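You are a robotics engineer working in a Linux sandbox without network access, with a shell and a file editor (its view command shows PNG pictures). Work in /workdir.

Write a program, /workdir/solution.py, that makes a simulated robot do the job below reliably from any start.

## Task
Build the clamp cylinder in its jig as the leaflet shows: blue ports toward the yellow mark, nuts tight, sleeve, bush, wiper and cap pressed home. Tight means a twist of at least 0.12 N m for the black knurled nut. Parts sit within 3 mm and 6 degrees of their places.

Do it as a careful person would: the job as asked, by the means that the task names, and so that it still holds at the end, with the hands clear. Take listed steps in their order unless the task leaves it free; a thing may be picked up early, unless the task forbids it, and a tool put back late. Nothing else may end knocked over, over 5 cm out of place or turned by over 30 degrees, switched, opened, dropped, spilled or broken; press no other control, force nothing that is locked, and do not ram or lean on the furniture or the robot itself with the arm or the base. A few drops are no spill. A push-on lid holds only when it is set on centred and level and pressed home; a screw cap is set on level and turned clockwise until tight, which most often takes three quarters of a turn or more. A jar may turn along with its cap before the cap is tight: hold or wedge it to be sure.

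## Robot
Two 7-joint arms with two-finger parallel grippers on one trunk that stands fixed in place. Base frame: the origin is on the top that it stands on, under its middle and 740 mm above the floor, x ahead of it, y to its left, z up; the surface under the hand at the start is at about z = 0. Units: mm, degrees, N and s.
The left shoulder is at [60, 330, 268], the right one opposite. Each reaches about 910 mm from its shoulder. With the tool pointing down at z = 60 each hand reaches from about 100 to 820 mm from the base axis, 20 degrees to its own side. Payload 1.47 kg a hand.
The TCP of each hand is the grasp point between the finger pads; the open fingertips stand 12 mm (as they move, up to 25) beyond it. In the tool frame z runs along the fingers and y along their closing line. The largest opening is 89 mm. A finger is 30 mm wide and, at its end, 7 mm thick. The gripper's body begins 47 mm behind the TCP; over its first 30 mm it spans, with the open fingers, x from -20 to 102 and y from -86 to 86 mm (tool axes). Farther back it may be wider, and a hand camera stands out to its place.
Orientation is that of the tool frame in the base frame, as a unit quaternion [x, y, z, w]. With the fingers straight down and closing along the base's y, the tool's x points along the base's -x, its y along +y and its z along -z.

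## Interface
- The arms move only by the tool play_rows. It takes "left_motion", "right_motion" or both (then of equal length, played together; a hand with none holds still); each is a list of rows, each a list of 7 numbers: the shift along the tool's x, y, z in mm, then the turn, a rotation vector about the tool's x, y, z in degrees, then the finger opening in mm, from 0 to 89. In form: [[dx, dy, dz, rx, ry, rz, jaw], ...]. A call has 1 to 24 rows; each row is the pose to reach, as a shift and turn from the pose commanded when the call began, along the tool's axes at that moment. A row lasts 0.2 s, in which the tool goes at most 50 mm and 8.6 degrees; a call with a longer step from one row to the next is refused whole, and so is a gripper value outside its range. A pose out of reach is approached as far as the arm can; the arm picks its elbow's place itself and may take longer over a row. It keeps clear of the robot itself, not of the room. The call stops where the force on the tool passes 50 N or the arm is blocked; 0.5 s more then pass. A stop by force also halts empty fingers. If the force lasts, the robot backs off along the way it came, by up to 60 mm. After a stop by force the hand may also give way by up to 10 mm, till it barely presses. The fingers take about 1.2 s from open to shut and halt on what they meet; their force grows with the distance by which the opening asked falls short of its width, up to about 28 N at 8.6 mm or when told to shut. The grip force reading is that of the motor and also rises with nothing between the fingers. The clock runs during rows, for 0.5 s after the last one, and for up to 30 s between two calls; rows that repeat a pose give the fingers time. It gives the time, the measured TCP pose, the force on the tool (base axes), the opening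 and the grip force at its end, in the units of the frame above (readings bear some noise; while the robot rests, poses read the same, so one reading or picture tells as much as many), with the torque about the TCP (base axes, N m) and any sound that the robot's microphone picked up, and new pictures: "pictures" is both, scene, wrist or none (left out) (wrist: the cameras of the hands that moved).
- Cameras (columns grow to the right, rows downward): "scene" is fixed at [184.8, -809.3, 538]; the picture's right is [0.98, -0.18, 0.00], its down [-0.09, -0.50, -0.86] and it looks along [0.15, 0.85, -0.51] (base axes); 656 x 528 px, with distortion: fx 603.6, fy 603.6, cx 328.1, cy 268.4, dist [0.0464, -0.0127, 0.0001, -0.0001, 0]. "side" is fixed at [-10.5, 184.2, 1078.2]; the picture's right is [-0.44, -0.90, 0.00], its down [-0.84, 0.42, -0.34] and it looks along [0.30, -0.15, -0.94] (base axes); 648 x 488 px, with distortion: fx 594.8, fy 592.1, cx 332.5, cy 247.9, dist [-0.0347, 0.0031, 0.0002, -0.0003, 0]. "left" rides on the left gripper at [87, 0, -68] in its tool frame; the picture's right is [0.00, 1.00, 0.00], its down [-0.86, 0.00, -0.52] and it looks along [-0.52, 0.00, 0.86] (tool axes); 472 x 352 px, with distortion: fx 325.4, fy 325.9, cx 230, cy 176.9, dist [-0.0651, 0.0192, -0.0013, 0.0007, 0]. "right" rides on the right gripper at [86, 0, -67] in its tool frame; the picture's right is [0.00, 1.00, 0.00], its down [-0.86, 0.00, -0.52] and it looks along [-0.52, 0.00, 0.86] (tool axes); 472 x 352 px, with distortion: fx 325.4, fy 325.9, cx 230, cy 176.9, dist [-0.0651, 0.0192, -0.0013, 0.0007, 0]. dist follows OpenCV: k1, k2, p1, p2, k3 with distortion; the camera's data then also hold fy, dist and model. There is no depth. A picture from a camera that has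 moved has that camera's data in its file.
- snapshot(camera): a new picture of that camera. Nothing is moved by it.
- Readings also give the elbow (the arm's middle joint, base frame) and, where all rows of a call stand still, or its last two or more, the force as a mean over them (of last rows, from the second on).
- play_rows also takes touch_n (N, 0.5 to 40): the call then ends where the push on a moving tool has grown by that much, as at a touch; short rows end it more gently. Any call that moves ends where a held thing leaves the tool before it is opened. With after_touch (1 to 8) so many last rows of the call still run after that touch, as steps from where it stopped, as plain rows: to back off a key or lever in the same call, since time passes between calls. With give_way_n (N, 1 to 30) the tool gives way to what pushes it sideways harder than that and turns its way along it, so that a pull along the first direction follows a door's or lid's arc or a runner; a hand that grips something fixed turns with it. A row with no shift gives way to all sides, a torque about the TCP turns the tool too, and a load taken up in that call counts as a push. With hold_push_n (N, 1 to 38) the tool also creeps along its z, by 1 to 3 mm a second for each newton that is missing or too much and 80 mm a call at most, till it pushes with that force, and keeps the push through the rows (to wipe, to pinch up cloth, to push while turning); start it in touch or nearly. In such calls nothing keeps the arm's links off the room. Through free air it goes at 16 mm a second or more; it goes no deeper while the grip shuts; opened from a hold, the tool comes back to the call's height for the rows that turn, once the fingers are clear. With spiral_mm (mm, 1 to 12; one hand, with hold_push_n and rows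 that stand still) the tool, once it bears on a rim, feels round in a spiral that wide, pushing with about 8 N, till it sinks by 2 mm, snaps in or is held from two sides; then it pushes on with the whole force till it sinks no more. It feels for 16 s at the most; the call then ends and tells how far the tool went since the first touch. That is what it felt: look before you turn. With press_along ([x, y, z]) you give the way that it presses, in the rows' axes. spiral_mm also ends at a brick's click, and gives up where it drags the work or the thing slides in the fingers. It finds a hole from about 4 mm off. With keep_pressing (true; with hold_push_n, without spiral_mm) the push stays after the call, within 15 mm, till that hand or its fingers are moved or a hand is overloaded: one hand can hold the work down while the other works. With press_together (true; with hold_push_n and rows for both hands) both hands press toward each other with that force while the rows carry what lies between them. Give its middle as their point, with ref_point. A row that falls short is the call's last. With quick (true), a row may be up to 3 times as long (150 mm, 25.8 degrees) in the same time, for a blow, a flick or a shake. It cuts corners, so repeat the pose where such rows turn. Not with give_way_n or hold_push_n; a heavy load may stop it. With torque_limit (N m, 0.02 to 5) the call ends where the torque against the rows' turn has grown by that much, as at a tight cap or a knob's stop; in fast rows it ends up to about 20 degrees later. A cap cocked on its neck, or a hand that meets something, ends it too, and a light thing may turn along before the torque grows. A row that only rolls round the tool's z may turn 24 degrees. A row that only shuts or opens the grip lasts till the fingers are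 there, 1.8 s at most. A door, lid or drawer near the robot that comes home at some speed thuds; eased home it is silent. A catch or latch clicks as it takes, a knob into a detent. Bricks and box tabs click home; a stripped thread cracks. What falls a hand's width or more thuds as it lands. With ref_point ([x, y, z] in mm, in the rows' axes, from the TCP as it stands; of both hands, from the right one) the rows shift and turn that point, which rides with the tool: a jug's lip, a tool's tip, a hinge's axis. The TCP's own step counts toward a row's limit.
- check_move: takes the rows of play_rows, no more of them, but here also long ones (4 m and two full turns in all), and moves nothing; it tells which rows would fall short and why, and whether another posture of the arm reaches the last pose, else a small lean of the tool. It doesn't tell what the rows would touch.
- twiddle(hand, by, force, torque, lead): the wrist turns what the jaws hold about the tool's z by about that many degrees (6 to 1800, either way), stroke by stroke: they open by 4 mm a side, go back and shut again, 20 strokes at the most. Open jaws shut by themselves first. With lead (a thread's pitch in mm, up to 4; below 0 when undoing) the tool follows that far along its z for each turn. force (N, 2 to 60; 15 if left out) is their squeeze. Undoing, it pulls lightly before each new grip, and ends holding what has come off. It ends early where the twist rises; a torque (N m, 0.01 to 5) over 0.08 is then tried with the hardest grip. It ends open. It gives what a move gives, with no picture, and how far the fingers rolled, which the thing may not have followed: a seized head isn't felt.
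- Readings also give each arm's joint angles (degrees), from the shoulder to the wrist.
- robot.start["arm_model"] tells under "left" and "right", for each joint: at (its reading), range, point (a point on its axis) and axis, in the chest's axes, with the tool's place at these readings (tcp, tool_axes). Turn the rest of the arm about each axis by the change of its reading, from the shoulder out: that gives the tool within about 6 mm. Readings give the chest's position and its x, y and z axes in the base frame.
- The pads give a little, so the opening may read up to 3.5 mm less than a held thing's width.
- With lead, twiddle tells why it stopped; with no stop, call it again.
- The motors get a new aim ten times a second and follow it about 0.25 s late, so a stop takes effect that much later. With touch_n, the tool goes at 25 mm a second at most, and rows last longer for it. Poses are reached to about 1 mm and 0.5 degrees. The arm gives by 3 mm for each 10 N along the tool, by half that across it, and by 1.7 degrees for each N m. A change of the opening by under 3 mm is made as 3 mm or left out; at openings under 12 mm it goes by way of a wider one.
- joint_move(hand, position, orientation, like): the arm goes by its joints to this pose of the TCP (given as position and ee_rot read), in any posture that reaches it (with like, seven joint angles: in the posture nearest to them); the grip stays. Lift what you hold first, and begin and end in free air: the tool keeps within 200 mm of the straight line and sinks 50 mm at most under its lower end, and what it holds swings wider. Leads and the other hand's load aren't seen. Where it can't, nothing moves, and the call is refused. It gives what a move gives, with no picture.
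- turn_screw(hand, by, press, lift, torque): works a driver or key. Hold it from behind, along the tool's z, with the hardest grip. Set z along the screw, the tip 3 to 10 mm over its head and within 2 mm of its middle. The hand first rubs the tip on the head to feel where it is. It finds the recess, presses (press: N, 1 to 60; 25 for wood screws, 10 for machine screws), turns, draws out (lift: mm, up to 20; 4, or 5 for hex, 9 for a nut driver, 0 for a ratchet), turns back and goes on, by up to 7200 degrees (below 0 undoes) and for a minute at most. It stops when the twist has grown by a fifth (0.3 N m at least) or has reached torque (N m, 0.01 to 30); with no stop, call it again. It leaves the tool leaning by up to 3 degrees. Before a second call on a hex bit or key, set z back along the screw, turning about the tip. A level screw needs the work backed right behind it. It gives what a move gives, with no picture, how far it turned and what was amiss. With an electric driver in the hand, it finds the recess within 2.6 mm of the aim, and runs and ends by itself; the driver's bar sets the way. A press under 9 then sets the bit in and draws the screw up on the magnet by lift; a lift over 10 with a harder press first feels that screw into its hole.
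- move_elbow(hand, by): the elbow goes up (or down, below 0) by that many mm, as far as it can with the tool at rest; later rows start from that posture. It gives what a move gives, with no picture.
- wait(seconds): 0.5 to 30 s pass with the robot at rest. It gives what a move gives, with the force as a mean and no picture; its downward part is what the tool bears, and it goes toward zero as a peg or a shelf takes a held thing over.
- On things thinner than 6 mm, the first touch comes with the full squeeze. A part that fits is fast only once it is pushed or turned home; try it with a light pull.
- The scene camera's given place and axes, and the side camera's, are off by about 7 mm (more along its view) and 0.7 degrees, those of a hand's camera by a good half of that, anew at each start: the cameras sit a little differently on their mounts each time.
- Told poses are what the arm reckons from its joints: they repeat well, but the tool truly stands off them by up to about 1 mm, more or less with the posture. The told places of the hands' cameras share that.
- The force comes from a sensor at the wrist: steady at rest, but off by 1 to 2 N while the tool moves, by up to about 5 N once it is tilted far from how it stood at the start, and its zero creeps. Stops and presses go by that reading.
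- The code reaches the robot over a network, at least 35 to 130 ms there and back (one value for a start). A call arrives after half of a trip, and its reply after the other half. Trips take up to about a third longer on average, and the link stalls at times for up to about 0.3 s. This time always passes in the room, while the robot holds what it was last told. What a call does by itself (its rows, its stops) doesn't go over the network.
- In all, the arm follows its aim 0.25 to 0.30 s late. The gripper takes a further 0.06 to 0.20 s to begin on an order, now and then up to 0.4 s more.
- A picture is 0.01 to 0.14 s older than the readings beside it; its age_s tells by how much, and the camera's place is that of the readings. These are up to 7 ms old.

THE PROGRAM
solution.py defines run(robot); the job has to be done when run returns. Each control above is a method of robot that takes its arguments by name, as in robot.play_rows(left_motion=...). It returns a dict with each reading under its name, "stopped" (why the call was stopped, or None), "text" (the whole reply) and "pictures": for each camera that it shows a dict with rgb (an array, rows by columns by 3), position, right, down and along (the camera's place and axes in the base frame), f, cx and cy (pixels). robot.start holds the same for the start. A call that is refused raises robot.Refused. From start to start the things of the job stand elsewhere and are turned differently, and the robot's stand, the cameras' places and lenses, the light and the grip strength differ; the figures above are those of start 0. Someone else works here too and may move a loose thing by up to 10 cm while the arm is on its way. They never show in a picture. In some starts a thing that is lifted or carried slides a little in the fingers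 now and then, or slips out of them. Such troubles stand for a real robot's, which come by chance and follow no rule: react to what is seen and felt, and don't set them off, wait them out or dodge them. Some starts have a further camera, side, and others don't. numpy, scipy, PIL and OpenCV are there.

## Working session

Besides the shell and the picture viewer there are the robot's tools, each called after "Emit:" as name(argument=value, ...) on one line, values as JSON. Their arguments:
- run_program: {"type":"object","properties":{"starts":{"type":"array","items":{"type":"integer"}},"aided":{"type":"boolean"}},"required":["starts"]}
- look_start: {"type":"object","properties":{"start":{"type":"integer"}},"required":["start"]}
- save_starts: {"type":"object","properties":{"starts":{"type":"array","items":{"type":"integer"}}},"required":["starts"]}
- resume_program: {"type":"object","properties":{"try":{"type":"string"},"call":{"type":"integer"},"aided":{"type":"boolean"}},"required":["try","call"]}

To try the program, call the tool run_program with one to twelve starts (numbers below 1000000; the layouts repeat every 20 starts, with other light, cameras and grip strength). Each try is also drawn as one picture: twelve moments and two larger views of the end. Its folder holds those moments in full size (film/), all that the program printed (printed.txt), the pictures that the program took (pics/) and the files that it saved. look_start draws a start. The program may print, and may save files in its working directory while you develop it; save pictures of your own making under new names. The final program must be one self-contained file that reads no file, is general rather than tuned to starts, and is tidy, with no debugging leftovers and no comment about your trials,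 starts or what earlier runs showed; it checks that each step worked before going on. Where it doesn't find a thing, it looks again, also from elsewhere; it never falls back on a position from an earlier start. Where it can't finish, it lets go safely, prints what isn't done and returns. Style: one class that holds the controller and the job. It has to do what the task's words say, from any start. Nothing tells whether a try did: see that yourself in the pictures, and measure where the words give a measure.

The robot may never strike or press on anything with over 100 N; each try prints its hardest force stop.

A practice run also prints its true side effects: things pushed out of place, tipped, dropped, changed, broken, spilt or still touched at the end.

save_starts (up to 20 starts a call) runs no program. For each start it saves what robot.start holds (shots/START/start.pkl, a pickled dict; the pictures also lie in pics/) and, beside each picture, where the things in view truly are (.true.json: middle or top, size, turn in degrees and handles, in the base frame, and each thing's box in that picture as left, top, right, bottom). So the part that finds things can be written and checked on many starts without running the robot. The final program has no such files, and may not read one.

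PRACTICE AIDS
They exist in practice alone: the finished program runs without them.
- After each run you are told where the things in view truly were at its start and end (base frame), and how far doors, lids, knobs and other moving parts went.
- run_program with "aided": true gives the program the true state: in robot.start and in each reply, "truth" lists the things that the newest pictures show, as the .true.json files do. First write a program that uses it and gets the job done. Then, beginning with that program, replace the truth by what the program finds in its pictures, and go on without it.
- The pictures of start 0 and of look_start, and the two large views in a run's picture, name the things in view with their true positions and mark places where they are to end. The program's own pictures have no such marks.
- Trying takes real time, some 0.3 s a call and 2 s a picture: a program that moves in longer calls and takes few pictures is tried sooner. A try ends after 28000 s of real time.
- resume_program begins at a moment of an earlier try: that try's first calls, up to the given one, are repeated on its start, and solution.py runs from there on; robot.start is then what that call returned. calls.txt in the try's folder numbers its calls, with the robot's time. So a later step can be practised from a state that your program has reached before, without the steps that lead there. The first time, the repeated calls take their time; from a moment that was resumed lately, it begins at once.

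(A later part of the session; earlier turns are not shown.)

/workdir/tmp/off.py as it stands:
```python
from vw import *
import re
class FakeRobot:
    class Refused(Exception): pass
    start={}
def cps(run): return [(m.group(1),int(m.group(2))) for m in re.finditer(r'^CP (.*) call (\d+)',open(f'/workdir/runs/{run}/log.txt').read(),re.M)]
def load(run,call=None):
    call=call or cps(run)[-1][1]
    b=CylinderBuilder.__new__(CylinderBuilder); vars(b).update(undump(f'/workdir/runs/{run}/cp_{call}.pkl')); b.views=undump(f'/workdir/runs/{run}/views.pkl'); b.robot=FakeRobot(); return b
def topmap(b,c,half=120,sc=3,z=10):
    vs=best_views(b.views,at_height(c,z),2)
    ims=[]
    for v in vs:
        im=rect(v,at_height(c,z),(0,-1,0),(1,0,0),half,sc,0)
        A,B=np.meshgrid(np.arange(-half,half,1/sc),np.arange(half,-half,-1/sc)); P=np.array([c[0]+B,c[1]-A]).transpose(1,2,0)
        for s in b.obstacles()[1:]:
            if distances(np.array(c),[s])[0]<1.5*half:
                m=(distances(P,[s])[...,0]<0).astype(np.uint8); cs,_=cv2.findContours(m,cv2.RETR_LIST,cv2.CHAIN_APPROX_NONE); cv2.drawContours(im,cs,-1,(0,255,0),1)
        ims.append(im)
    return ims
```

```bash
cd /workdir && cat src/60_class.py && cat tmp/t28.py && cat tmp/full.py && cat devaid.py
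```

```text
class Unfinished(Exception):
    """A step that could not be done."""


class Lost(Exception):
    """The part has left the fingers."""


class CylinderBuilder:
    """The controller of both arms, and the job."""

    def __init__(self, robot):
        self.robot = robot
        self.state = dict(robot.start)
        self.arms = {hand: self.arm_model(hand) for hand in HANDS}
        self.aim = {hand: self.pose(hand) for hand in HANDS}
        self.jaw = dict.fromkeys(HANDS, OPEN)
        self.parked = set()
        self.refused = {hand: np.zeros((0, 7)) for hand in HANDS}  # postures that an arm did not get to
        self.mount = {hand: np.zeros(6) for hand in HANDS}
        self.balance = {}
        self.jig = None
        self.jig_by = {}  # the jig's middle as each hand's camera sees it
        self.views = []  # the latest pictures of the bench
        self.furniture = Record(floors=[], solids=[], spots=[], leaflets=[])
        self.bare = np.zeros((0, 3))  # points at which the bench was seen to be bare
        self.loose, self.built, self.held = [], [], None
        self.unseen = None  # a part that did not show in the cylinder and is being looked for
        self.snaps, self.done, self.doubts = 0, 0, []

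    def arm_model(self, hand):
        model = self.robot.start["arm_model"][hand]
        return Record(at=np.array(model["at"]), range=np.array(model["range"]),
                      point=np.array(model["point"]), axis=np.array([unit(a) for a in model["axis"]]),
                      tcp=np.array(model["tcp"]), tool=np.array(model["tool_axes"]).T,
                      chest=np.array(self.robot.start["chest position"]))

    # ------------------------------------------------------------ readings

    def call(self, control, **arguments):
        reply = getattr(self.robot, control)(**arguments)
        self.state.update(reply)
        self.snaps += "snap" in str(reply.get("heard", ""))
        held = self.held
        if held and ("left the tool" in str(reply["stopped"]) or self.opening(held.hand) < held.width - 4):
            self.aim[held.hand] = self.pose(held.hand)
            raise Lost
        return reply

    def pose(self, hand):
        return (np.array(self.state[f"{hand}_position"], float),
                Rotation.from_quat(self.state[f"{hand}_ee_rot"]).as_matrix())

    def force(self, hand):
        return np.array(self.state[f"{hand}_force"], float)

    def opening(self, hand):
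        return self.state[f"{hand}_grip_width"]

    # ------------------------------------------------------------ motion

    def play(self, hand, poses, **options):
        """Takes the tool through the poses; tells whether it got to the last one."""
        for first in range(0, len(poses), 24):
            batch = poses[first:first + 24]
            origin, axes = self.aim[hand]
            rows = [[*(axes.T @ (p - origin)).tolist(),
                     *Rotation.from_matrix(axes.T @ r).as_rotvec(degrees=True).tolist(), self.jaw[hand]]
                    for p, r in batch]
            reply = self.call("play_rows", **{f"{hand}_motion": rows}, **options)
            position, reached = self.pose(hand)
            miss = Rotation.from_matrix(reached.T @ batch[-1][1]).magnitude()
            slack = 6 + np.linalg.norm(self.force(hand))
            if reply["stopped"] or np.linalg.norm(position - batch[-1][0]) > slack or miss > 0.07:
                self.aim[hand] = (position, batch[-1][1] if miss < 0.015 else reached)
                return False
            self.aim[hand] = batch[-1]
        return True

    def move(self, hand, position=None, axes=None, step=40.0, **options):
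        """A straight move, `step` mm to the row."""
        start, start_axes = self.aim[hand]
        shift = np.zeros(3) if position is None else np.asarray(position, float) - start
        turn = np.zeros(3) if axes is None else Rotation.from_matrix(start_axes.T @ axes).as_rotvec()
        count = max(1, math.ceil(np.linalg.norm(shift) / step), math.ceil(np.linalg.norm(turn) / 0.14))
        shares = np.arange(1, count + 1) / count
        return self.play(hand, [(start + s * shift, start_axes @ Rotation.from_rotvec(s * turn).as_matrix())
                                for s in shares], **options)

    def shift(self, hand, by, **options):
        return self.move(hand, self.aim[hand][0] + by, **options)

    def feel(self, hand, position, limit=4.0, step=4.0):
        """A slow move that ends at a touch; tells whether the way was free."""
        rest = self.force(hand)
        for _ in range(6):
            if self.move(hand, position, step=step, touch_n=limit):
                return np.linalg.norm(self.force(hand) - rest) < limit + 1
            if not self.state["stopped"]:
                break
            self.shift(hand, min(1.0, np.linalg.norm(position - self.aim[hand][0]))
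                       * unit(position - self.aim[hand][0]))
            if np.linalg.norm(self.force(hand) - rest) > min(0.5 * limit, 2.0):
                break
        return False

    def grip(self, hand, opening):
        self.jaw[hand] = float(np.clip(opening, 0, OPEN))
        self.move(hand)

    def posture(self, hand):
        return np.array(self.state[f"{hand}_joint angles"], float)

    def carried(self, hand):
        """Points on the hand and on what it holds, in the tool frame."""
        points = gripper_points(self.jaw[hand])
        if self.held and self.held.hand == hand:
            kind = PARTS[self.held.name]
            hull = cylinder(1.4 * kind.radius, -kind.height / 2, kind.height / 2, 12)
            points = np.vstack([points, hull @ self.held.axes.T + self.held.position])
        return points

    def high_over(self, hand, position, axes, posture):
        """A place over the given one from which the arm can swing across everything, and its posture."""
        tallest = max([130] + [solid[7] for part in self.loose + self.built for solid in solids_of(part)])
        height = max(position[2], tallest + 55 - (self.carried(hand) @ axes[2]).min())
        inward = heading(bearing(self.arms[hand].point[0] - position))
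        tops = np.array([at_height(position, height) + pull * inward for pull in (0, 30, 60, 100, 150, -60)])
        angles, costs, _ = postures_for(self.arms[hand], tops, np.array([axes] * len(tops)), [posture] * len(tops))
        first = np.argmax(np.isfinite(costs))
        return tops[first], angles[first]

    def rise(self, hand):
        position, axes = self.aim[hand]
        top, _ = self.high_over(hand, position, axes, self.posture(hand))
        if apart(top, position) > 1:
            self.move(hand, at_height(position, min(top[2], position[2] + 80)))
        if top[2] > position[2] + 1:
            self.move(hand, top)

    def joint_move(self, hand, position, axes, posture):
        try:
            self.call("joint_move", hand=hand, position=np.asarray(position, float).tolist(),
                      orientation=Rotation.from_matrix(axes).as_quat().tolist(), like=posture.tolist())
        except self.robot.Refused:
            return False
        arrived = np.linalg.norm(self.pose(hand)[0] - position) < 5
        self.aim[hand] = (np.asarray(position, float), axes) if arrived else self.pose(hand)
        return arrived

    def swing(self, hand, position, axes, posture, detours=2):
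        """A move by the joints high over the bench, by a detour where the direct way is not open."""
        arm = self.arms[hand]
        path = np.linspace(self.posture(hand), posture, 17)
        _, _, places, frames = forward_kinematics(arm, path)
        gaps = clearance(self.carried(hand), places, frames, self.obstacles(), 30)
        if gaps.min() >= min(gaps[0], gaps[-1], 25) - 2 and self.joint_move(hand, position, axes, posture):
            return True
        if detours == 0:
            return False
        out = places[8] - at_height(arm.point[0], places[8, 2])
        via = at_height(arm.point[0], max(places[8, 2], 360)) + unit(out) * np.clip(np.linalg.norm(out), 300, 440)
        angles, costs, _ = inverse_kinematics(arm, via[None], frames[8:9], path[8:9])
        via, angles = (via, angles[0]) if np.isfinite(costs[0]) else (places[8], path[8])
        return (self.swing(hand, via, frames[8], angles, detours - 1)
                and self.swing(hand, position, axes, posture, detours - 1))

    def come_down(self, hand, position, axes, posture):
        """Brings the tool to a pose from above; tells whether it got there."""
        other = HANDS[1 - HANDS.index(hand)]
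        if other not in self.parked:
            self.park(other)
        self.parked.discard(hand)
        self.rise(hand)
        top, high_posture = self.high_over(hand, position, axes, posture)
        if self.swing(hand, top, axes, high_posture) and (np.linalg.norm(top - position) < 1
                                                          or self.move(hand, position)):
            return True
        self.refused[hand] = np.vstack([self.refused[hand], posture])
        return False

    def doubt(self, hand, posture):
        """An extra cost for a posture like those that the arm did not get to."""
        return 4 * ramp(np.abs(self.refused[hand] - posture).max(1), 60, 15).sum()

    def go_over(self, options, height):
        """Brings a hand to `height(option)` over the best option that it gets to; gives that one, or None."""
        options = list(options)
        for _ in range(min(len(options), 6)):
            option = min(options, key=lambda option: option.cost + self.doubt(option.hand, option.posture))
            options.remove(option)
            if self.come_down(option.hand, option.position + UP * height(option), option.axes, option.posture):
                return option
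        return None

    def park(self, hand):
        """Takes a hand out of the way, high up at its own side."""
        self.rise(hand)
        arm = self.arms[hand]
        side = np.sign(arm.point[0, 1])
        for azimuth in (50, 30, 70, 10):
            position = at_height(arm.point[0], 330) + 320 * heading(side * azimuth)
            axes = tool_axes(side * (azimuth + 60))
            if self.swing(hand, position, axes, inverse_kinematics(arm, position[None], axes[None])[0][0]):
                break
        self.parked.add(hand)

    # ------------------------------------------------------------ looking

    def view_of(self, picture, camera):
        """A picture, colour-balanced and with its camera's true place."""
        view = make_view(picture, camera)
        colour = bench_colour(view)
        if colour is not None:
            tint = self.balance.get(camera, WOOD / colour)
            self.balance[camera] = (tint * WOOD.sum() / (tint @ colour)).astype(np.float32)
        view.image *= self.balance.get(camera, 1.0)
        if camera in HANDS:
            view.tool, view.opening = self.pose(camera), self.opening(camera)
            view.told_origin = view.tool[0] + view.tool[1] @ CAMERA_PLACE
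            remount(view, self.mount[camera])
        view.blocked = finger_mask(view)
        return view

    def look(self, camera):
        return self.view_of(self.robot.snapshot(camera=camera)["pictures"][camera], camera)

    def look_at(self, point, distance, hands=HANDS, leans=(31, 15, 0, -15), yaws=None):
        """A picture of the point from about that far, by whichever hand and turn suits best."""
        options = []
        for hand in hands:
            turns = [(yaw, lean) for yaw in (range(0, 360, 15) if yaws is None else yaws) for lean in leans]
            frames = np.array([tool_axes(*turn) for turn in turns])
            positions = point - frames @ (CAMERA_PLACE + distance * CAMERA_AIM)
            angles, costs, _ = postures_for(self.arms[hand], positions, frames)
            costs += np.abs(angles - self.posture(hand)).max(1) / 300 + 0.3 * (hand in self.parked)
            costs[clearance(gripper_points(OPEN), positions, frames, self.obstacles(), 30) < 25] = np.inf
            costs += [abs(lean - leans[0]) / 40 for _, lean in turns]
            options += [Record(hand=hand, cost=cost, position=position, axes=axes, posture=posture)
                        for cost, position, axes, posture in zip(costs, positions, frames, angles) if np.isfinite(cost)]
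        option = self.go_over(options, lambda _: 0)
        if option is None:
            return None
        if self.jaw[option.hand] < OPEN:
            self.grip(option.hand, OPEN)
        return self.look(option.hand)

    def find_jig(self):
        """The jig's rough place, from the pictures of the start or else by searching the bench."""
        sightings = [spot_jig(self.view_of(picture, camera))
                     for camera, picture in self.robot.start["pictures"].items()]
        places = [(380, 100), (380, -150), (380, 350), (600, 0), (380, -400), (200, 0)]
        while True:
            score, middle, yaw = max(sightings, key=lambda s: s[0])
            if score > 0.6:
                view = self.look_at(at_height(middle, JIG_TOP), 380)
                score, middle, yaw = spot_jig(view) if view else (0, None, None)
                if score > 0.7:
                    self.jig = Record(middle=middle, yaw=yaw)
                    return view
            if not places:
                raise Unfinished("the jig was not found")
            view = self.look_at(at_height(places.pop(0), 0), 430)
            sightings = [spot_jig(view) if view else (0, None, None)]

    def on_jig(self, x, y, z=0.0):
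        """A point given in the jig's own axes; the yellow mark lies toward its -x."""
        return self.jig.middle + turn_z(self.jig.yaw) @ [x, y, z]

    def survey(self):
        """Pictures of the whole bench round the jig, and closer ones of the jig by each hand."""
        views = [self.find_jig()]
        spots = [self.on_jig(x, y) for x in (-140, 110) for y in (-340, -115, 115, 340)]
        for hand in sorted(HANDS, key=lambda h: h in self.parked):
            shoulder, other = (self.arms[h].point[0] for h in (hand, HANDS[1 - HANDS.index(hand)]))
            base_yaw = bearing(self.jig.middle - shoulder) + np.sign(shoulder[1]) * 95
            for turn, lean, distance in ((-45, 0, 290), (0, 31, 280), (45, 10, 290)):
                views.append(self.look_at(self.on_jig(-10, 0, JIG_TOP), distance, [hand], (lean, lean - 10),
                                          base_yaw + turn + np.array([0, 10, -10])))
            own = [spot for spot in spots if apart(spot, shoulder) <= apart(spot, other)]
            for spot in sorted(own, key=lambda s: abs(s[1] - self.jig.middle[1])):
                views.append(self.look_at(spot, 420, [hand]) or self.look_at(spot, 520))
        views = [view for view in views if view]
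        found = [calibrate([view for view in views if view.camera == hand], self.jig) for hand in HANDS]
        self.mount = {hand: mount for hand, (mount, _, _) in zip(HANDS, found)}
        self.jig_by = {hand: middle for hand, (_, middle, _) in zip(HANDS, found)}
        self.jig = Record(middle=(found[0][1] + found[1][1]) / 2, yaw=(found[0][2] + found[1][2]) / 2)
        return views

from off import *
import time
from multiprocessing import Pool
def prep(call):
    b=load('042_start10',call); b.unseen=None; b.doubts=[]
    for p in b.loose: p.views=[]; p.at_start=True
    for p in b.built: p.corner=tuple(p.corner)
    return b
C=dict(cps('042_start10')[::-1])
def one(a):
    name,lie=a; b=prep(C[name]); step=[s for s in STEPS if s.name==name][0]; k=PARTS[name]
    b.loose=[p for p in b.loose if p.name!=name]
    spot=np.array([300,160,0.]) if name not in('end cover','piston rod') else np.array([560,170,0.])
    p=loose_part(name,spot+UP*(k.height/2 if lie else k.side[0]),{1:np.eye(3),-1:FLIP,0:lying(40,k.side[1])}.get(lie) if abs(lie)<2 else lying(40,lie-90))
    if lie>2: p.position=spot+UP*(k.height/2+k.radius*math.sin(math.radians(lie)))
    if name=='nut': p.either_end=False
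    out=f'{name} {lie}:'; t0=time.time()
    for n in range(4):
        b.loose.append(p)
        g=None if k.period and lie_of(p.axes)<1 else b.choose_grasp(p,lambda h:b.ways_to_seat(h,step,p))
        if g:
            r=b.in_reach(g.hand,b.ways_to_seat(held_as(p,g.position,g.axes,g.closed),step,p),p)[0]
            out+=f' SEAT {brief(g)} drop{r.drop} tz{r.axes[2,2]:.2f}'; break
        g=b.grasp_to_move(p)
        if not g: out+=' STUCK'; break
        h=held_as(p,g.position,g.axes,g.closed); b.loose.remove(p)
        r=sum((b.in_reach(g.hand,b.ways_aside(h,l,p.position)) for l in next_lies(name,lie_of(p.axes))),[])[0]
        q=loose_part(name,r.position+r.axes@h.position,r.axes@h.axes); q.either_end=p.either_end; q.position,q.axes=laid_down(q,b.furniture.floors); p=q
        out+=f' {brief(g)} -> lie{lie_of(p.axes)} drop{r.drop} c{r.cost:.1f};'
    return out+f' {time.time()-t0:.0f}s'
if __name__=='__main__':
    cv2.setNumThreads(1)
    J=[("rod cover",0),("rod cover",-1),("bush",-1),("cap",-1),("nut",-1)]
    for o in Pool(2).imap(one,J): print(o,flush=True)
def run(robot):
    b=Dev(Counter(robot))
    guarded(b,b.run)
    s=robot.snapshot(camera='scene')
import pickle, time, sys, traceback, os
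np.set_printoptions(precision=1,suppress=True,linewidth=200)
class _P(pickle.Pickler):
    def reducer_override(self,o):
        if isinstance(o,SimpleNamespace):
            d=dict(vars(o))
            if 'image' in d:
                d['scale']=max(1,d['image'].max()/255); d['image']=cv2.imencode('.png',(d['image']/d['scale']).round().astype(np.uint8),[cv2.IMWRITE_PNG_COMPRESSION,1])[1]; d.pop('blocked',None)
            return (SimpleNamespace,(),d)
        return NotImplemented
def dump(name,obj):
    with open(name+'.pkl','wb') as f: _P(f).dump(obj)
def undump(path):
    made=[]
    def mk():
        made.append(Record()); return made[-1]
    class U(pickle.Unpickler):
        def find_class(self,m,n): return mk if n=='SimpleNamespace' else super().find_class(m,n)
    o=U(open(path,'rb')).load()
    for v in made:
        if hasattr(v,'image'):
            v.image=v.image.astype(np.float32) if v.image.ndim==3 else cv2.imdecode(v.image,1).astype(np.float32)*np.float32(v.scale)
            if not hasattr(v,'blocked'): v.blocked=finger_mask(v)
    return o
def L(*a):
    with open('log.txt','a') as f: print(*a,file=f)
def show(b,h,tag=''):
    l=b.state; p,R=b.pose(h)
    L('   ',tag,'t',l['time'],p,'e',(p-b.aim[h][0]).round(1),'F',l[h+'_force'],'T',l[h+'_ft_torque'],'w',l[h+'_grip_width'],(l['stopped'] or '')[:60])
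class Counter:
    """counts robot calls"""
    def __init__(s,r,n=0): s._r=r; s.n=n; s.start=r.start; s.Refused=r.Refused
    def __getattr__(s,k):
        f=getattr(s._r,k)
        def g(**a):
            s.n+=1
            try: return f(**a)
            except s.Refused as e:
                L('      REFUSED',k,str(e)[:110]); raise
        return g
TNAME={'end cover':'end cover','piston rod':'piston rod','black gasket':'gasket','blue piston seal':'blue seal','white guide ring':'white ring','dark piston plate':'piston plate','cylinder barrel':'barrel','rod cover':'rod cover','brass cushion sleeve':'sleeve','bronze rod bush':'bush','green wiper ring':'wiper','red thread cap':'cap','black knurled nut':'nut'}
def brief(a):
    if isinstance(a,SimpleNamespace):
        if hasattr(a,'image'): return f'view{getattr(a,"k","")}'
        if hasattr(a,'lean'): return f'grasp({getattr(a,"hand","")} yaw{a.yaw:.0f} lean{a.lean} aside{a.aside} d{a.depth:.1f} o{a.opening} c{a.cost:.1f})'
        if hasattr(a,'name') and hasattr(a,'position'): return f'{a.name}@{a.position} z{a.axes[:,2].round(2).tolist()}'
        if hasattr(a,'name'): return a.name
        return '{'+' '.join(f'{k}={brief(v)}' for k,v in vars(a).items() if k not in('axes','posture','seat','views'))+'}'
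    if callable(a): return 'fn'
    if isinstance(a,(list,tuple)): return '['+','.join(map(brief,a[:4]))+']'
    if isinstance(a,(float,np.floating)): return f'{a:.2f}'
    if isinstance(a,np.ndarray) and a.size>7: return 'arr'
    return str(a)
QUIET={'call','pose','force','opening','play','move','shift','grip','posture','carried','high_over','rise','view_of','look','on_jig','arm_bases','things','obstacles','missing','seat','ways_to_seat','ways_aside','in_reach','arm_model','joint_move','swing','still_held','build','roll','doubt','go_over','grasp_to_move','shielded','run','free_seats','seen_by','see_held','lost_part','seat_below'}
class Dev(CylinderBuilder):
    stack=[]; nview=0; keep=True; cpu=0
    def call(s,control,**k):
        try: r=super().call(control,**k)
        except Lost:
            L('      LOST',s.state['time'],control,s.state['stopped'],s.held.name,s.pose(s.held.hand)[0],s.opening(s.held.hand),s.state.get('heard')); raise
        if r.get('heard'): L('      HEARD',r['time'],r.get('heard'))
        if r.get('stopped') and 'as much as was asked' not in r['stopped'] : L('      STOPPED',r['time'],control,r['stopped'][:100])
        return r
    def look(s,camera):
        r=s.robot.snapshot(camera=camera); v=s.view_of(r['pictures'][camera],camera)
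        v.truth=r.get('truth'); v.tag='/'.join(s.stack); v.time=s.state['time']; v.k=Dev.nview; Dev.nview+=1
        v.step=len(s.built); s.last_view=v
        if s.keep and 'survey' not in s.stack:
            os.makedirs('v',exist_ok=True)
            dump(f'v/{v.k:03d}',dict(view=v,held=s.held,loose=[Record(**{**vars(p),'views':[]}) for p in s.loose],built=s.built,jig=s.jig,jig_by=s.jig_by,floors=s.furniture.floors))
            T=''
            if v.truth and s.jig:
                T=' '.join(f"{TNAME.get(t['name'],t['name'])[:7]}{(np.array(t['centre'])-s.jig.middle).round(1).tolist()}t{t['tilt']:.0f}" for t in v.truth if apart(t['centre'],s.jig.middle)<45 and (t['centre'][2]>100 or s.built and TNAME.get(t['name'])==s.built[-1].name))
            L('  '*len(s.stack)+f'look {v.k} {camera}',T)
        return v
    def cp(s,name):
        d={k:v for k,v in vars(s).items() if k not in('robot','views','last_view')}
        d['state']={k:v for k,v in d['state'].items() if k!='pictures'}
        dump(f'cp_{s.robot.n}',d); L('CP',name,'call',s.robot.n,'t',s.state['time'])
        if not os.path.exists('views.pkl'): dump('views',s.views)
    def clear_jig(s):
        s.cp('clear'); return super().clear_jig()
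    def install(s,step):
        s.cp(step.name); return super().install(step)
def _wrap(name):
    f=getattr(Dev,name)
    def g(s,*a,**k):
        quiet='survey' in s.stack or name in('come_down','park','feel','measure','follow_slide','sight','let_go','lower','look_at','push_down')
        ind='  '*len(s.stack)
        if not quiet: L(f'{ind}{name}({", ".join(map(brief,a))}) t{s.state["time"]:.0f}')
        if name=='follow_slide': s.nom=s.held.position.copy(),s.held.axes.copy()
        s.stack.append(name); c=time.process_time()
        try: r=f(s,*a,**k)
        finally: s.stack.pop()
        if name=='feel': show(s,a[0],ind+f'feel->{r} to {a[1]}')
        elif name=='measure':
            T=[t for t in (a[1].truth or []) if TNAME.get(t['name'])==a[0].name]; e=min([a[0].position-t['centre'] for t in T]+[np.full(3,99.)],key=np.linalg.norm)
            L(ind+'measure',r,brief(a[0]),f'm{s.last_fit.match:.2f} n{s.last_fit.seen} err',e)
        elif name=='sight':
            T=[t for t in s.last_view.truth or [] if TNAME.get(t['name'])==a[1].name]; t=min(T,key=lambda t:np.linalg.norm(t['centre']-a[1].position),default=None)
            L(ind+'SIGHT',a[1].name,'v',s.last_view.k,' | '.join(f'm{F.match:.2f} t{F.tilt:.0f} {F.position-a[1].position}' for F in s.last_fit),'true',t and (t['centre']-a[1].position),t and t['tilt'],'->',r and (r.perched,round(r.tilt)))
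        elif name=='follow_slide':
            h=s.held; L(ind+'SLIDE',h.name,'w',h.width,s.opening(h.hand),(h.position-s.nom[0]),Rotation.from_matrix(h.axes@s.nom[1].T).as_rotvec(degrees=True))
        elif name=='come_down' and not r: L(ind+'come_down FAILED',a[0],a[1])
        elif not quiet and (r is not None): L(f'{ind}{name} -> {brief(r)} cpu{time.process_time()-c:.1f}')
        return r
    setattr(Dev,name,g)
for _n,_f in list(vars(CylinderBuilder).items()):
    if callable(_f) and not _n.startswith('_') and _n not in QUIET: _wrap(_n)
def restore(robot,folder,call,cls=None):
    cls=cls or Dev
    b=cls.__new__(cls); vars(b).update(undump(f'/workdir/runs/{folder}/cp_{call}.pkl')); b.views=undump(f'/workdir/runs/{folder}/views.pkl')
    b.robot=Counter(robot,call); b.state.update(robot.start); return b
def guarded(b,f):
    try: f(); print('DONE t',b.state['time'])
    except Exception as e:
        L(traceback.format_exc()); print('FAIL t',b.state['time'],len(b.built),repr(e)[:200],traceback.format_exc().splitlines()[-3:-1] if not isinstance(e,Unfinished) else '')
```

```bash
cd /workdir && cat src/45_parts.py
```

```text
# ---------------------------------------------------------------- what the things look like
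#
# A kind of thing has its origin in its middle and its z along its axis, upward as it is built in.
#   solids:   upright prisms (x, y, half width, rounding, low, high) that hold it
#   outlines: (convex corners, contrast) that it shows upright (1), lying (0) and upside down (-1)
#   patterns: (colour, height, area, weight) layers that it shows from above, for each way to lie
#   side:     the height of its middle while it lies, and how far its top then dips

def annulus(inner, outer):
    return lambda x, y: (np.hypot(x, y) >= inner) & (np.hypot(x, y) <= outer)


def border(half_x, half_y, inner, outer, x0=0.0):
    """The band between two distances from a rectangle's edge; negative ones lie inside it."""
    def area(x, y):
        out = np.maximum(np.abs(x - x0) - half_x, np.abs(y) - half_y)
        return (out >= inner) & (out <= outer)
    return area


def at_tie_rods(x, y):
    return np.hypot(np.abs(x) - 22, np.abs(y) - 22) < 3


def square(z, half=29.0, chamfer=3.0):
    return np.vstack([box((-half, half), (chamfer - half, half - chamfer), [z]),
                      box((chamfer - half, half - chamfer), (-half, half), [z])])


def make_kind(height, solids, outlines, patterns, count=1, period=0, side=None, is_ring=False):
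    radius = max(half + rounding for _, _, half, rounding, _, _ in solids)
    outlines = {lie: [(corners - UP * height / 2, contrast) for corners, contrast in shapes]
                for lie, shapes in outlines.items()}
    return Record(height=height, radius=radius, solids=solids, outlines=outlines, patterns=patterns,
                  count=count, period=period, side=side or (radius, 0), is_ring=is_ring)


def ring_kind(colour, contrast, radius, bore, profile, count=1):
    height = profile[-1][1]
    pattern = [(colour, height + 6, annulus(bore + 0.5, radius - 0.5), 1),
               (colour, height + 6, annulus(radius + 3, radius + 7), -1),
               (colour, height + 6, annulus(0, max(bore - 3, 2)), -0.4)]
    body = [(turned(*profile), contrast)]
    return make_kind(height, [(0, 0, 0, radius, 0, height)], {1: body, 0: body}, {"upright": pattern}, count,
                     is_ring=True)


def plug_kind(colour, contrast, profile, bore, count=1, stands_on_head=False):
    radius, height = max(r for r, _ in profile), profile[-1][1]
    pattern = [(colour, 0.7 * height, annulus(bore, radius), 1),
               (colour, 0.7 * height, annulus(radius + 6, radius + 10), -1)]
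    body = [(turned(*profile), contrast)]
    outlines = {1: body + [(circle(bore, height), DARKER)] * bool(bore), 0: body}
    if stands_on_head:
        outlines[-1] = body + [(circle(bore, 0), DARKER)]
    return make_kind(height, [(0, 0, 0, radius, 0, height)], outlines, {"either": pattern}, count)


def slab_pattern(z, half_x, half_y, x0=0.0):
    return [("grey", z, border(half_x, half_y, -99, -1, x0), 0.9), ("grey", z, border(half_x, half_y, 8, 16, x0), -0.8)]


TIE_RODS = np.array([[22.0, 22, 0], [-22, -22, 0], [22, -22, 0], [-22, 22, 0]])
PARTS = {
    "end cover": make_kind(
        117, [(0, 0, 26, 3, 0, 20), (0, 0, 0, 20, 20, 29)] + [(x, y, 0, 3, 20, 117) for x, y, _ in TIE_RODS],
        {1: [(square(20), GREYER), (circle(20, 28), None), (circle(8.7, 28), DARKER)]
         + [(circle(2.2, 117, 12) + at, GREYER) for at in TIE_RODS],
         0: [(np.vstack([square(0), square(20)]), PALER)] + [(cylinder(2.7, 26, 117, 8) + at, PALER) for at in TIE_RODS]},
        {"upright": [("grey", 20, border(29, 29, -8, -2), 0.5), ("grey", 28, annulus(10, 19), 0.5),
                     ("grey", 20, border(29, 29, 4, 10), -0.8), ("shadow", 27, at_tie_rods, -0.5)],
         "fallen": slab_pattern(45, 10, 29, -48) + [("grey", 49, lambda x, y: border(40, 1.5, -9, 0, 15)(x, abs(y) - 22), 0.4)]},
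        period=90, side=(27, 2.5)),
    "rod cover": make_kind(
        27, [(0, 0, 26, 3, 0, 27)],
        {1: [(square(27), GREYER), (circle(9.2, 27), DARKER)] + [(circle(3.7, 27, 16) + at, DARKER) for at in TIE_RODS],
         0: [(np.vstack([square(9), square(27)]), GREYER)],
         -1: [(square(9), GREYER), (circle(6.7, 0), DARKER)] + [(circle(3.7, 9, 16) + at, DARKER) for at in TIE_RODS]},
        {"upright": [("grey", 27, border(29, 29, -16, -2), 0.8), ("grey", 27, border(29, 29, 4, 10), -0.8),
                     ("shadow", 27, at_tie_rods, 0.4)],
         "fallen": slab_pattern(45, 9, 29, 4.5)}, period=90),
    "barrel": make_kind(
        56, [(0, 0, 0, 23.5, 0, 56)],
        {1: [(circle(23.5, 56), GREYER), (circle(20.8, 56), DARKER)], 0: [(cylinder(23.5, 0, 56), GREYER)]},
        {"upright": [("grey", 56, annulus(20.5, 23.5), 1.2), ("grey", 56, annulus(27, 31), -0.6),
                     ("grey", 56, annulus(0, 17), -0.6)],
         "fallen": slab_pattern(30, 28, 22)}),
    "blue seal": ring_kind("blue", (-0.7, 0, 0.7), 19.5, 10.5, [(19, 0), (19.4, 3), (19, 6)]),
    "white ring": ring_kind("white", (0, 0.3, 0.7), 19.5, 10.5, [(19.4, 6)]),
    "gasket": ring_kind("dark", DARKER, 26, 20.5, [(25.8, 0), (26, 2), (25.8, 4)], count=2),
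    "piston plate": ring_kind("dark", DARKER, 19, 6.5, [(18.6, 0), (18.6, 6)]),
    "wiper": ring_kind("green", (-0.6, 1, -0.4), 11.5, 6, [(9, 0), (11.4, 4.5), (11.4, 6.5), (10, 8)]),
    "piston rod": make_kind(
        127, [(0, 0, 0, 19.5, 12, 17), (0, 0, 0, 10, 0, 29), (0, 0, 0, 6, 29, 127)],
        {1: [(circle(18.8, 17), GREYER), (circle(4.2, 127), GREYER)],
         0: [(cylinder(19, 12, 17), PALER), (cylinder(5, 116, 127), PALER), (cylinder(6, 30, 114), PALER),
             (cylinder(8, 0, 8), PALER)]},
        {"upright": [("grey", 17, annulus(12, 18.5), 0.7), ("grey", 127, annulus(0, 4), 0.5),
                     ("grey", 17, annulus(23, 28), -0.7), ("grey", 127, annulus(11, 16), -0.3)],
         "lying": [("grey", 17, border(50, 3, -9, 0, 10), 0.8), ("grey", 17, border(3, 14, -9, 0, -47), 0.4),
                   ("grey", 17, border(56, 6, 4, 10, 7), -0.8)]}, side=(13, 7)),
    "bush": plug_kind("bronze", (0.8, -0.8, -0.2), [(9, 0), (13, 12), (13, 23)], 6.5, stands_on_head=True),
    "cap": plug_kind("red", (0.5, -1, 0.3), [(7.8, 0), (7.8, 17), (6.8, 18)], 0),
    "sleeve": plug_kind("brass", (0.1, 0.2, -1), [(9.7, 0), (10.1, 1), (10.1, 13), (9.7, 14)], 6.8),
    "nut": plug_kind("dark", DARKER, [(7.2, 0), (7.8, 0.7), (7.8, 19.3), (7.2, 20)], 0, count=4),
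}

EITHER_END = ("nut", "sleeve", "barrel")  # both ends look alike

# The trays: half sizes, the socket (x, y, radius), and the bars and pegs (x, y, half x, half y, top).
BAR_TOP = 26.0
TRAYS = (((85, 135), (42.5, 95, 8.5),
          [(x, y, 6, half, BAR_TOP) for x, y, half in
           ((-42.5, 95, 22), (-42.5, 5, 28), (42.5, 5, 28), (-42.5, -87, 22), (42.5, -87, 22))]),
         ((105, 65), (-25, 30, 10),
          [(25, 30, 6, 15, BAR_TOP)] + [(x, -30, 2.5, 2.5, 30) for x in (-75, -25, 25, 75)]))
LEAFLET = np.vstack([box((-6, 150), (-228, 228), [0]), box((115, 150), (-228, 228), [280])])


# ---------------------------------------------------------------- solids

def prism(middle, yaw, half_x, half_y, rounding, low, high):
    """An upright solid over a rounded rectangle, as a row of numbers."""
    return [middle[0], middle[1], yaw, half_x, half_y, rounding, low, high]


def loose_part(name, position, axes):
    """A part outside the cylinder. `views` gathers the pictures of one that may rest in any way."""
    return Record(name=name, position=position, axes=axes, either_end=name in EITHER_END, oriented=False,
                  at_start=False, views=[], failures=[])


def lie_of(axes):
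    """1 for a part that stands upright, -1 for one upside down, 0 for one that lies."""
    return int(np.sign(axes[2, 2])) if abs(axes[2, 2]) > 0.8 else 0


def is_askew(part):
    """Whether a ring leans on something."""
    return PARTS[part.name].is_ring and abs(part.axes[2, 2]) < 0.99


def solids_of(part):
    """The prisms that hold a part as it lies."""
    kind, found = PARTS[part.name], []
    for x, y, half, rounding, low, high in kind.solids:
        ends = part.position + (np.array([[x, y, low], [x, y, high]]) - UP * kind.height / 2) @ part.axes.T
        rise = (half + rounding) * np.linalg.norm(part.axes[:2, 2])
        heights = ends[:, 2].min() - rise, ends[:, 2].max() + rise
        if lie_of(part.axes) or kind.is_ring:
            found.append(prism(ends.mean(0), bearing(part.axes[:, 0]), half, half, rounding, *heights))
        else:
            found.append(prism(ends.mean(0), bearing(part.axes[:, 2]), apart(*ends) / 2, half + rounding, 0, *heights))
    return found


def distances(points, solids):
    """How far each point lies outside each prism as seen from above; negative within."""
    x, y, yaw, half_x, half_y, rounding = np.array(solids, np.float32).reshape(-1, 8).T[:6]
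    cos, sin = np.cos(np.radians(yaw)), np.sin(np.radians(yaw))
    dx, dy = points[..., :1].astype(np.float32) - x, points[..., 1:2].astype(np.float32) - y
    out_x, out_y = np.abs(dx * cos + dy * sin) - half_x, np.abs(dy * cos - dx * sin) - half_y
    return (np.hypot(np.maximum(out_x, 0), np.maximum(out_y, 0)) + np.minimum(np.maximum(out_x, out_y), 0)
            - rounding)


def ground_under(points, floors):
    return np.max((distances(points, floors) < 0) * np.array(floors)[:, 7], axis=-1)


def hide(views, corners):
    """Marks what a convex body covers in the views as of no further use."""
    for view in views:
        if np.any((corners - view.origin) @ view.axes[2] > 20):
            cv2.fillConvexPoly(view.blocked, cv2.convexHull(project(view, corners).round().astype(np.int32)), 255)


def hide_solids(views, solids, margin=2.0):
    for x, y, yaw, half_x, half_y, rounding, low, high in solids:
        corners = box((-half_x, half_x), (-half_y, half_y), (low, high)) @ turn_z(yaw).T + [x, y, 0]
        hide(views, (corners[:, None] + circle(rounding + margin, 0, 16)).reshape(-1, 3))


def copies(views):
    """The same views, with masks of their own."""
    return [Record(**{**vars(view), "blocked": view.blocked.copy()}) for view in views]


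# ---------------------------------------------------------------- finding things

class Plan:
    """Several views laid over one another, as seen from above at some height over the ground."""

    def __init__(self, views, low, high, cell, floors=None):
        self.views, self.cell = views, cell
        self.size = 4 * np.ceil((np.array(high) - low) / (4 * cell)).astype(int)
        self.points = box(*(start + cell * np.arange(n) for start, n in zip(low, self.size)), [0])
        self.points = self.points.reshape(*self.size, 3)
        self.shades, self.layers = {}, {}
        if floors:
            self.points[..., 2] = ground_under(self.points, floors)

    def layer(self, colour, z):
        """How much of a colour each cell shows at that height; 0 where no view covers it."""
        if (colour, z) not in self.layers:
            coarse = cv2.resize(self.points, None, fx=0.25, fy=0.25) + UP * z
            total = np.zeros((*self.size, 2), np.float32)
            for k, view in enumerate(self.views):
                pixels = project(view, coarse)
                rows, columns = np.nonzero(in_picture(view, pixels, 0))
                if len(rows) == 0:
                    continue
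                if (colour, k) not in self.shades:
                    self.shades[colour, k] = likeness(cv2.GaussianBlur(view.image, (3, 3), 0.6), colour)
                cells = np.s_[rows.min():rows.max() + 1, columns.min():columns.max() + 1]
                weight = (unit(view.origin - coarse[cells])[..., 2] ** 3 * 300 / (view.origin[2] - z)) ** 2
                pixels, weight = (cv2.resize(a.astype(np.float32), None, fx=4, fy=4) for a in (pixels[cells], weight))
                free = (view.blocked == 0).astype(np.float32)
                seen = cv2.remap(cv2.merge([self.shades[colour, k] * free, free]), pixels, None, cv2.INTER_LINEAR)
                total[tuple(slice(4 * c.start, 4 * c.stop) for c in cells)] += seen * weight[..., None]
            self.layers[colour, z] = total[..., 0] / np.maximum(total[..., 1], 1e-3)
        return self.layers[colour, z]

    def scores(self, pattern, yaw, reach):
        """How well a pattern, which spreads that far, fits at each cell."""
        steps = self.cell * np.arange(-math.ceil(reach / self.cell), math.ceil(reach / self.cell) + 1)
        fine = (steps[:, None] + self.cell * np.array([-0.25, 0.25])).ravel()
        along = heading(yaw)
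        x, y = along[0] * fine[:, None] + along[1] * fine, along[0] * fine - along[1] * fine[:, None]
        kernels = {}
        for colour, z, area, weight in pattern:
            kernel = area(x, y).reshape(len(steps), 2, len(steps), 2).mean((1, 3), np.float32)
            kernels[colour, z] = kernels.get((colour, z), 0) + kernel * weight / kernel.sum()
        return sum(cv2.filter2D(self.layer(*key), -1, kernel, borderType=cv2.BORDER_CONSTANT)
                   for key, kernel in kernels.items())

    def peaks(self, pattern, yaws, reach, count, least):
        """(score, point on the ground, yaw) of the places that fit a pattern best."""
        best, best_yaw = np.zeros((2, *self.size), np.float32)
        for yaw in yaws:
            scores = self.scores(pattern, yaw, reach)
            best_yaw[scores > best] = yaw
            best = np.maximum(best, scores)
        found = []
        while len(found) < count and best.max() > least:
            row, column = np.unravel_index(best.argmax(), best.shape)
            found.append((best[row, column], self.points[row, column], float(best_yaw[row, column])))
            cv2.circle(best, (int(column), int(row)), round(0.6 * reach / self.cell), 0, -1)
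        return found


def best_views(views, point, count=3):
    """The nearest views in which the point shows."""
    def shows(view):
        pixels = project(view, point + circle(8, 0, 6))
        return np.mean(in_picture(view, pixels, 6) & (sample(view.blocked, pixels) == 0)) > 0.6
    return sorted(filter(shows, views), key=lambda view: np.linalg.norm(view.origin - point))[:count]


def find_furniture(views, jig):
    """The fixed things: floors to lie on, solids to keep off, spots that look like parts, the leaflet."""
    plan = Plan(views, (-100, -900), (1000, 900), 7.0)
    floors = [prism((0, 0), 0, 5000, 5000, 0, 0, 0),
              prism(jig.middle - 7.5 * heading(jig.yaw), jig.yaw, 67.5, 70, 0, 0, JIG_TOP)]
    screws = box((-45, 45), (-55, 55), [0]) @ turn_z(jig.yaw).T + jig.middle
    spots = [prism(screw, 0, 0, 0, 5.5, JIG_TOP, JIG_TOP + 6) for screw in screws]
    solids = spots + [prism(jig.middle + turn_z(jig.yaw + 90 * quarter) @ [34.8, side, 0], jig.yaw + 90 * quarter,
                            5.2, 6.6, 0, JIG_TOP, 22) for quarter in range(4) for side in (-18.1, 18.1)]
    for (half_x, half_y), (x, y, radius), stands in TRAYS:
        pattern = [("grey", TRAY_TOP, border(half_x, half_y, -22, -2), 1),
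                   ("grey", TRAY_TOP, border(half_x, half_y, 4, 22), -1)]
        for _, middle, yaw in plan.peaks(pattern, range(0, 180, 5), math.hypot(half_x, half_y) + 30, 1, 0.65):
            edge = [(box((-half_x, half_x), (-half_y, half_y), [TRAY_TOP]), GREYER)]
            tray = fit(views, edge, middle, turn_z(yaw), (5, 5, 0, 0, 0, 3), (9, 4, 2))
            socket = [(circle(radius, TRAY_TOP) + [x, y, 0], DARKER)]
            axes = max((tray.axes, turn_z(180) @ tray.axes), key=lambda axes: fit(
                views, socket, tray.position, axes, (1, 1, 0, 0, 0, 0), (3,)).match)
            floors.append(prism(tray.position, bearing(axes[:, 0]), half_x, half_y, 0, 0, TRAY_TOP))
            spots.append(prism(tray.position + axes @ [x, y, 0], 0, 0, 0, radius, TRAY_TOP, TRAY_TOP))
            solids += [prism(tray.position + axes @ [*stand[:2], 0], bearing(axes[:, 0]), *stand[2:4], 0,
                             TRAY_TOP, stand[4]) for stand in stands]
    pattern = [("wood", 0, border(8, 205, -99, 0, -14), 0.4), ("grey", 0, border(10, 205, -99, 0, 14), 0.6),
               ("wood", 0, border(10, 205, -99, 0, 14), -0.6),
               ("wood", 0, lambda x, y: (np.abs(x - 14) < 10) & (np.abs(np.abs(y) - 240) < 25), 0.2)]
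    leaflets = []
    for _, foot, yaw in plan.peaks(pattern, jig.yaw + np.arange(-45, 46, 3), 270, 1, 0.6):
        leaflets.append(LEAFLET @ turn_z(yaw).T + foot)
        solids += [prism(foot + (front + 137) / 2 * heading(yaw), yaw, (137 - front) / 2, 216, 0, 0, 2 * front + 44)
                   for front in range(-6, 120, 15)]
    label = prism(jig.middle - 59.5 * heading(jig.yaw), jig.yaw, 11, 35, 0, JIG_TOP, JIG_TOP)
    return Record(floors=floors, solids=solids, spots=spots, leaflets=leaflets, label=label)


def lying(yaw, dip=0.0):
    """The axes of a part that lies with its top toward yaw, that much below the level."""
    return turn_z(yaw) @ Rotation.from_euler("y", 90 + dip, degrees=True).as_matrix()


def outlines_of(name, lie):
    return PARTS[name].outlines.get(lie, PARTS[name].outlines[0])


def fit_part(views, name, position, axes, spread, reaches=(5, 3, 2)):
    bodies = outlines_of(name, lie_of(axes))
    found = fit(views, bodies, position, axes, spread, reaches, tolerance=1.7 if bodies[0][1] == PALER else 0.9)
    found.name = name
    return found


def ways_to_rest(name, way, yaw, ground, has_fallen):
    """(height of the middle, axes, freedom to turn, doubt) of the ways in which a part can rest on the ground."""
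    kind, ways = PARTS[name], []
    if way in ("upright", "either"):
        levels = [ground] * has_fallen + [BAR_TOP] if kind.is_ring and ground == TRAY_TOP else [ground]
        ends = [np.eye(3)] + [FLIP] * (has_fallen and -1 in kind.outlines)
        ways += [(level + kind.height / 2, turn_z(yaw) @ end, (0, 0, 6 * bool(kind.period)), 0.03 * k)
                 for k, level in enumerate(levels) for end in ends]
    if way == "either":
        ways += [(ground + kind.radius, lying(turn), (4, 4, 25), 0.05)
                 for turn in range(0, 360 if name == "bush" else 180, 45)]
    elif way != "upright":
        ways += [(ground + kind.side[0] + prop * kind.height / 120, lying(yaw, kind.side[1] - prop),
                  (3, 3, 5) if has_fallen else (1, 1, 5), prop / 200) for prop in (0, 7, 14)[:1 + 2 * has_fallen]]
    if kind.is_ring and has_fallen:
        ways += [(ground + kind.height / 2 + kind.radius * math.sin(math.radians(tilt)), lying(turn, tilt - 90),
                  (8, 8, 0), 0.12) for tilt in (20, 45) for turn in range(0, 360, 60)]
    return ways


def settle(views, name, way, middle, yaw, floors, has_fallen):
    """The part that best explains the views, from the ways in which it can rest about that point."""
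    views = best_views(views, middle)
    if not views:
        return None
    ray, fits = middle - views[0].origin, []
    for z, axes, turns, doubt in ways_to_rest(name, way, yaw, float(ground_under(middle, floors)), has_fallen):
        guess = middle + ray * (z - middle[2]) / ray[2] if has_fallen else at_height(middle, z)
        loose = len(views) > 1 or turns[0] == 8
        for height in (4, 0.5) if loose else (0.7,):
            found = fit_part(views, name, guess, axes, (3, 3, height, *turns), (8, 4, 2) if has_fallen else (5, 3, 2))
            if lowest_point(found) > ground_under(found.position + circle(PARTS[name].radius, 0, 8), floors).min() - 3:
                break
        found.doubt = doubt
        fits.append(found)
    return max(fits, key=lambda found: found.match - found.doubt)


def lowest_point(part):
    return min(solid[6] for solid in solids_of(part))


def pattern_height(pattern):
    return max(pattern, key=lambda layer: layer[3])[1]


def find_parts(views, wanted, furniture, known, low=(-60, -900), high=(950, 900), has_fallen=False):
    """Looks for so many parts of each name, leaving out what the known solids cover."""
    views = copies(views)
    hide_solids(views, furniture.spots + known)
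    for leaflet in furniture.leaflets:
        hide(views, leaflet)
    plan = Plan(views, low, high, 2.0, furniture.floors)
    parts, missing = [], dict(wanted)
    # The holes of the other parts look like nuts, so the nuts come last.
    for names in ([name for name in wanted if name != "nut"], [name for name in wanted if name == "nut"]):
        candidates = []
        for name in filter(wanted.get, names):
            kind = PARTS[name]
            for way, pattern in kind.patterns.items():
                if way == "fallen" and not has_fallen:
                    continue
                lies = way in ("lying", "fallen")
                yaws = range(0, 360 if lies else kind.period or 1, 6)
                reach = max(kind.height / 2 * lies, 1.4 * kind.radius) + 13
                for score, foot, yaw in plan.peaks(pattern, yaws, reach, wanted[name] + 5, 0.15 if has_fallen else 0.3):
                    middle = foot + UP * (kind.side[0] if lies else pattern_height(pattern) if kind.is_ring
                                          else kind.height / 2)
                    found = settle(views, name, way, middle, yaw, furniture.floors, has_fallen)
                    if found:
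                        on_label = name == "sleeve" and distances(foot, [furniture.label])[0] < 3
                        part = loose_part(name, found.position, found.axes)
                        part.match, part.quality = found.match, found.match + 0.5 * score - 0.27 * on_label
                        candidates.append(part)
        for part in sorted(candidates, key=lambda part: -part.quality):
            taken = [solid for other in parts for solid in solids_of(other)]
            if part.quality > 0.7 and missing[part.name] and np.all(distances(part.position, taken) > 2):
                parts.append(part)
                missing[part.name] -= 1
                hide_solids(views, solids_of(part))
        plan.layers.clear()
    return parts


def laid_down(part, floors):
    """The pose in which a part rests on its ground, nearest to the one given."""
    kind, lie = PARTS[part.name], lie_of(part.axes)
    ground = float(ground_under(part.position, floors))
    if not lie:
        axis = lying(bearing(part.axes[:, 2]), kind.side[1])[:, 2]
        height = ground + kind.side[0]
    else:
        on_bar = kind.is_ring and part.position[2] - kind.height / 2 > (TRAY_TOP + BAR_TOP) / 2
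        axis, height = lie * UP, (BAR_TOP if on_bar else ground) + kind.height / 2
    return at_height(part.position, height), Rotation.align_vectors(axis, part.axes[:, 2])[0].as_matrix() @ part.axes


def refit(views, part, floors):
    """A known part's pose from close views. One that lies flat keeps to its ground."""
    if is_askew(part):
        return fit_part(views, part.name, part.position, part.axes, (3, 3, 1, 2, 2, 2), (8, 4, 2))
    position, axes = laid_down(part, floors)
    turns = (0, 0, 5 * bool(PARTS[part.name].period)) if lie_of(axes) else (3, 3, 10)
    if part.position[2] > position[2] + 4:
        return fit_part(views, part.name, part.position, axes if lie_of(axes) else part.axes, (3, 3, 3, *turns), (8, 4, 2))
    return fit_part(views, part.name, position, axes, (3, 3, 0.7, *turns), (8, 4, 2))


def marked_face(part, axes):
    """The middle and normal of the face with a cover's port, or with the cap's opening, given its axes."""
    kind = PARTS[part.name]
    if kind.period:
        height = 10 if part.name == "end cover" else 18
        return part.position + axes @ [kind.radius, 0, height - kind.height / 2], axes[:, 0]
    return part.position - axes[:, 2] * kind.height / 2, -axes[:, 2]


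def shows_mark(views, part, axes):
    """Whether the part has its port or opening where these axes put it; None if no view shows that face."""
    middle, normal = marked_face(part, axes)
    if part.name == "cap":
        colours = face_colours(views, middle, normal, 2.5, 0.55)
        side = face_colours(views, part.position + UP * 6, UP, 4, 0.3) if abs(normal[2]) < 0.8 else colours
        if colours is None or side is None:
            return None
        return bool(np.median(colours[:, 0]) < min(85, 0.6 * np.median(side[:, 0]) if side is not colours else 85))
    colours = face_colours(views, middle, normal, 5, 0.25)
    if colours is None:
        return None
    red, blue, _ = tones(colours)
    return bool(np.percentile(blue - red, 80) > -0.17)


def face_colours(views, middle, normal, radius, least):
    """The colours round a face's middle in the view that shows it largest, in pixels a mm, if one does."""
    across = unit(np.cross(normal, UP if abs(normal[2]) < 0.8 else heading(0)))
    steps = np.linspace(-radius, radius, 5)
    points = middle + box(steps, steps, [0]) @ np.array([across, np.cross(normal, across), normal])
    colours = None
    for view in views:
        pixels, ray = project(view, points), view.origin - middle
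        size = view.focal[0] * (ray @ normal) / (ray @ ray)
        if size > least and np.all(in_picture(view, pixels) & (sample(view.blocked, pixels) == 0)):
            least, colours = size, sample(view.image, pixels)
    return colours
```

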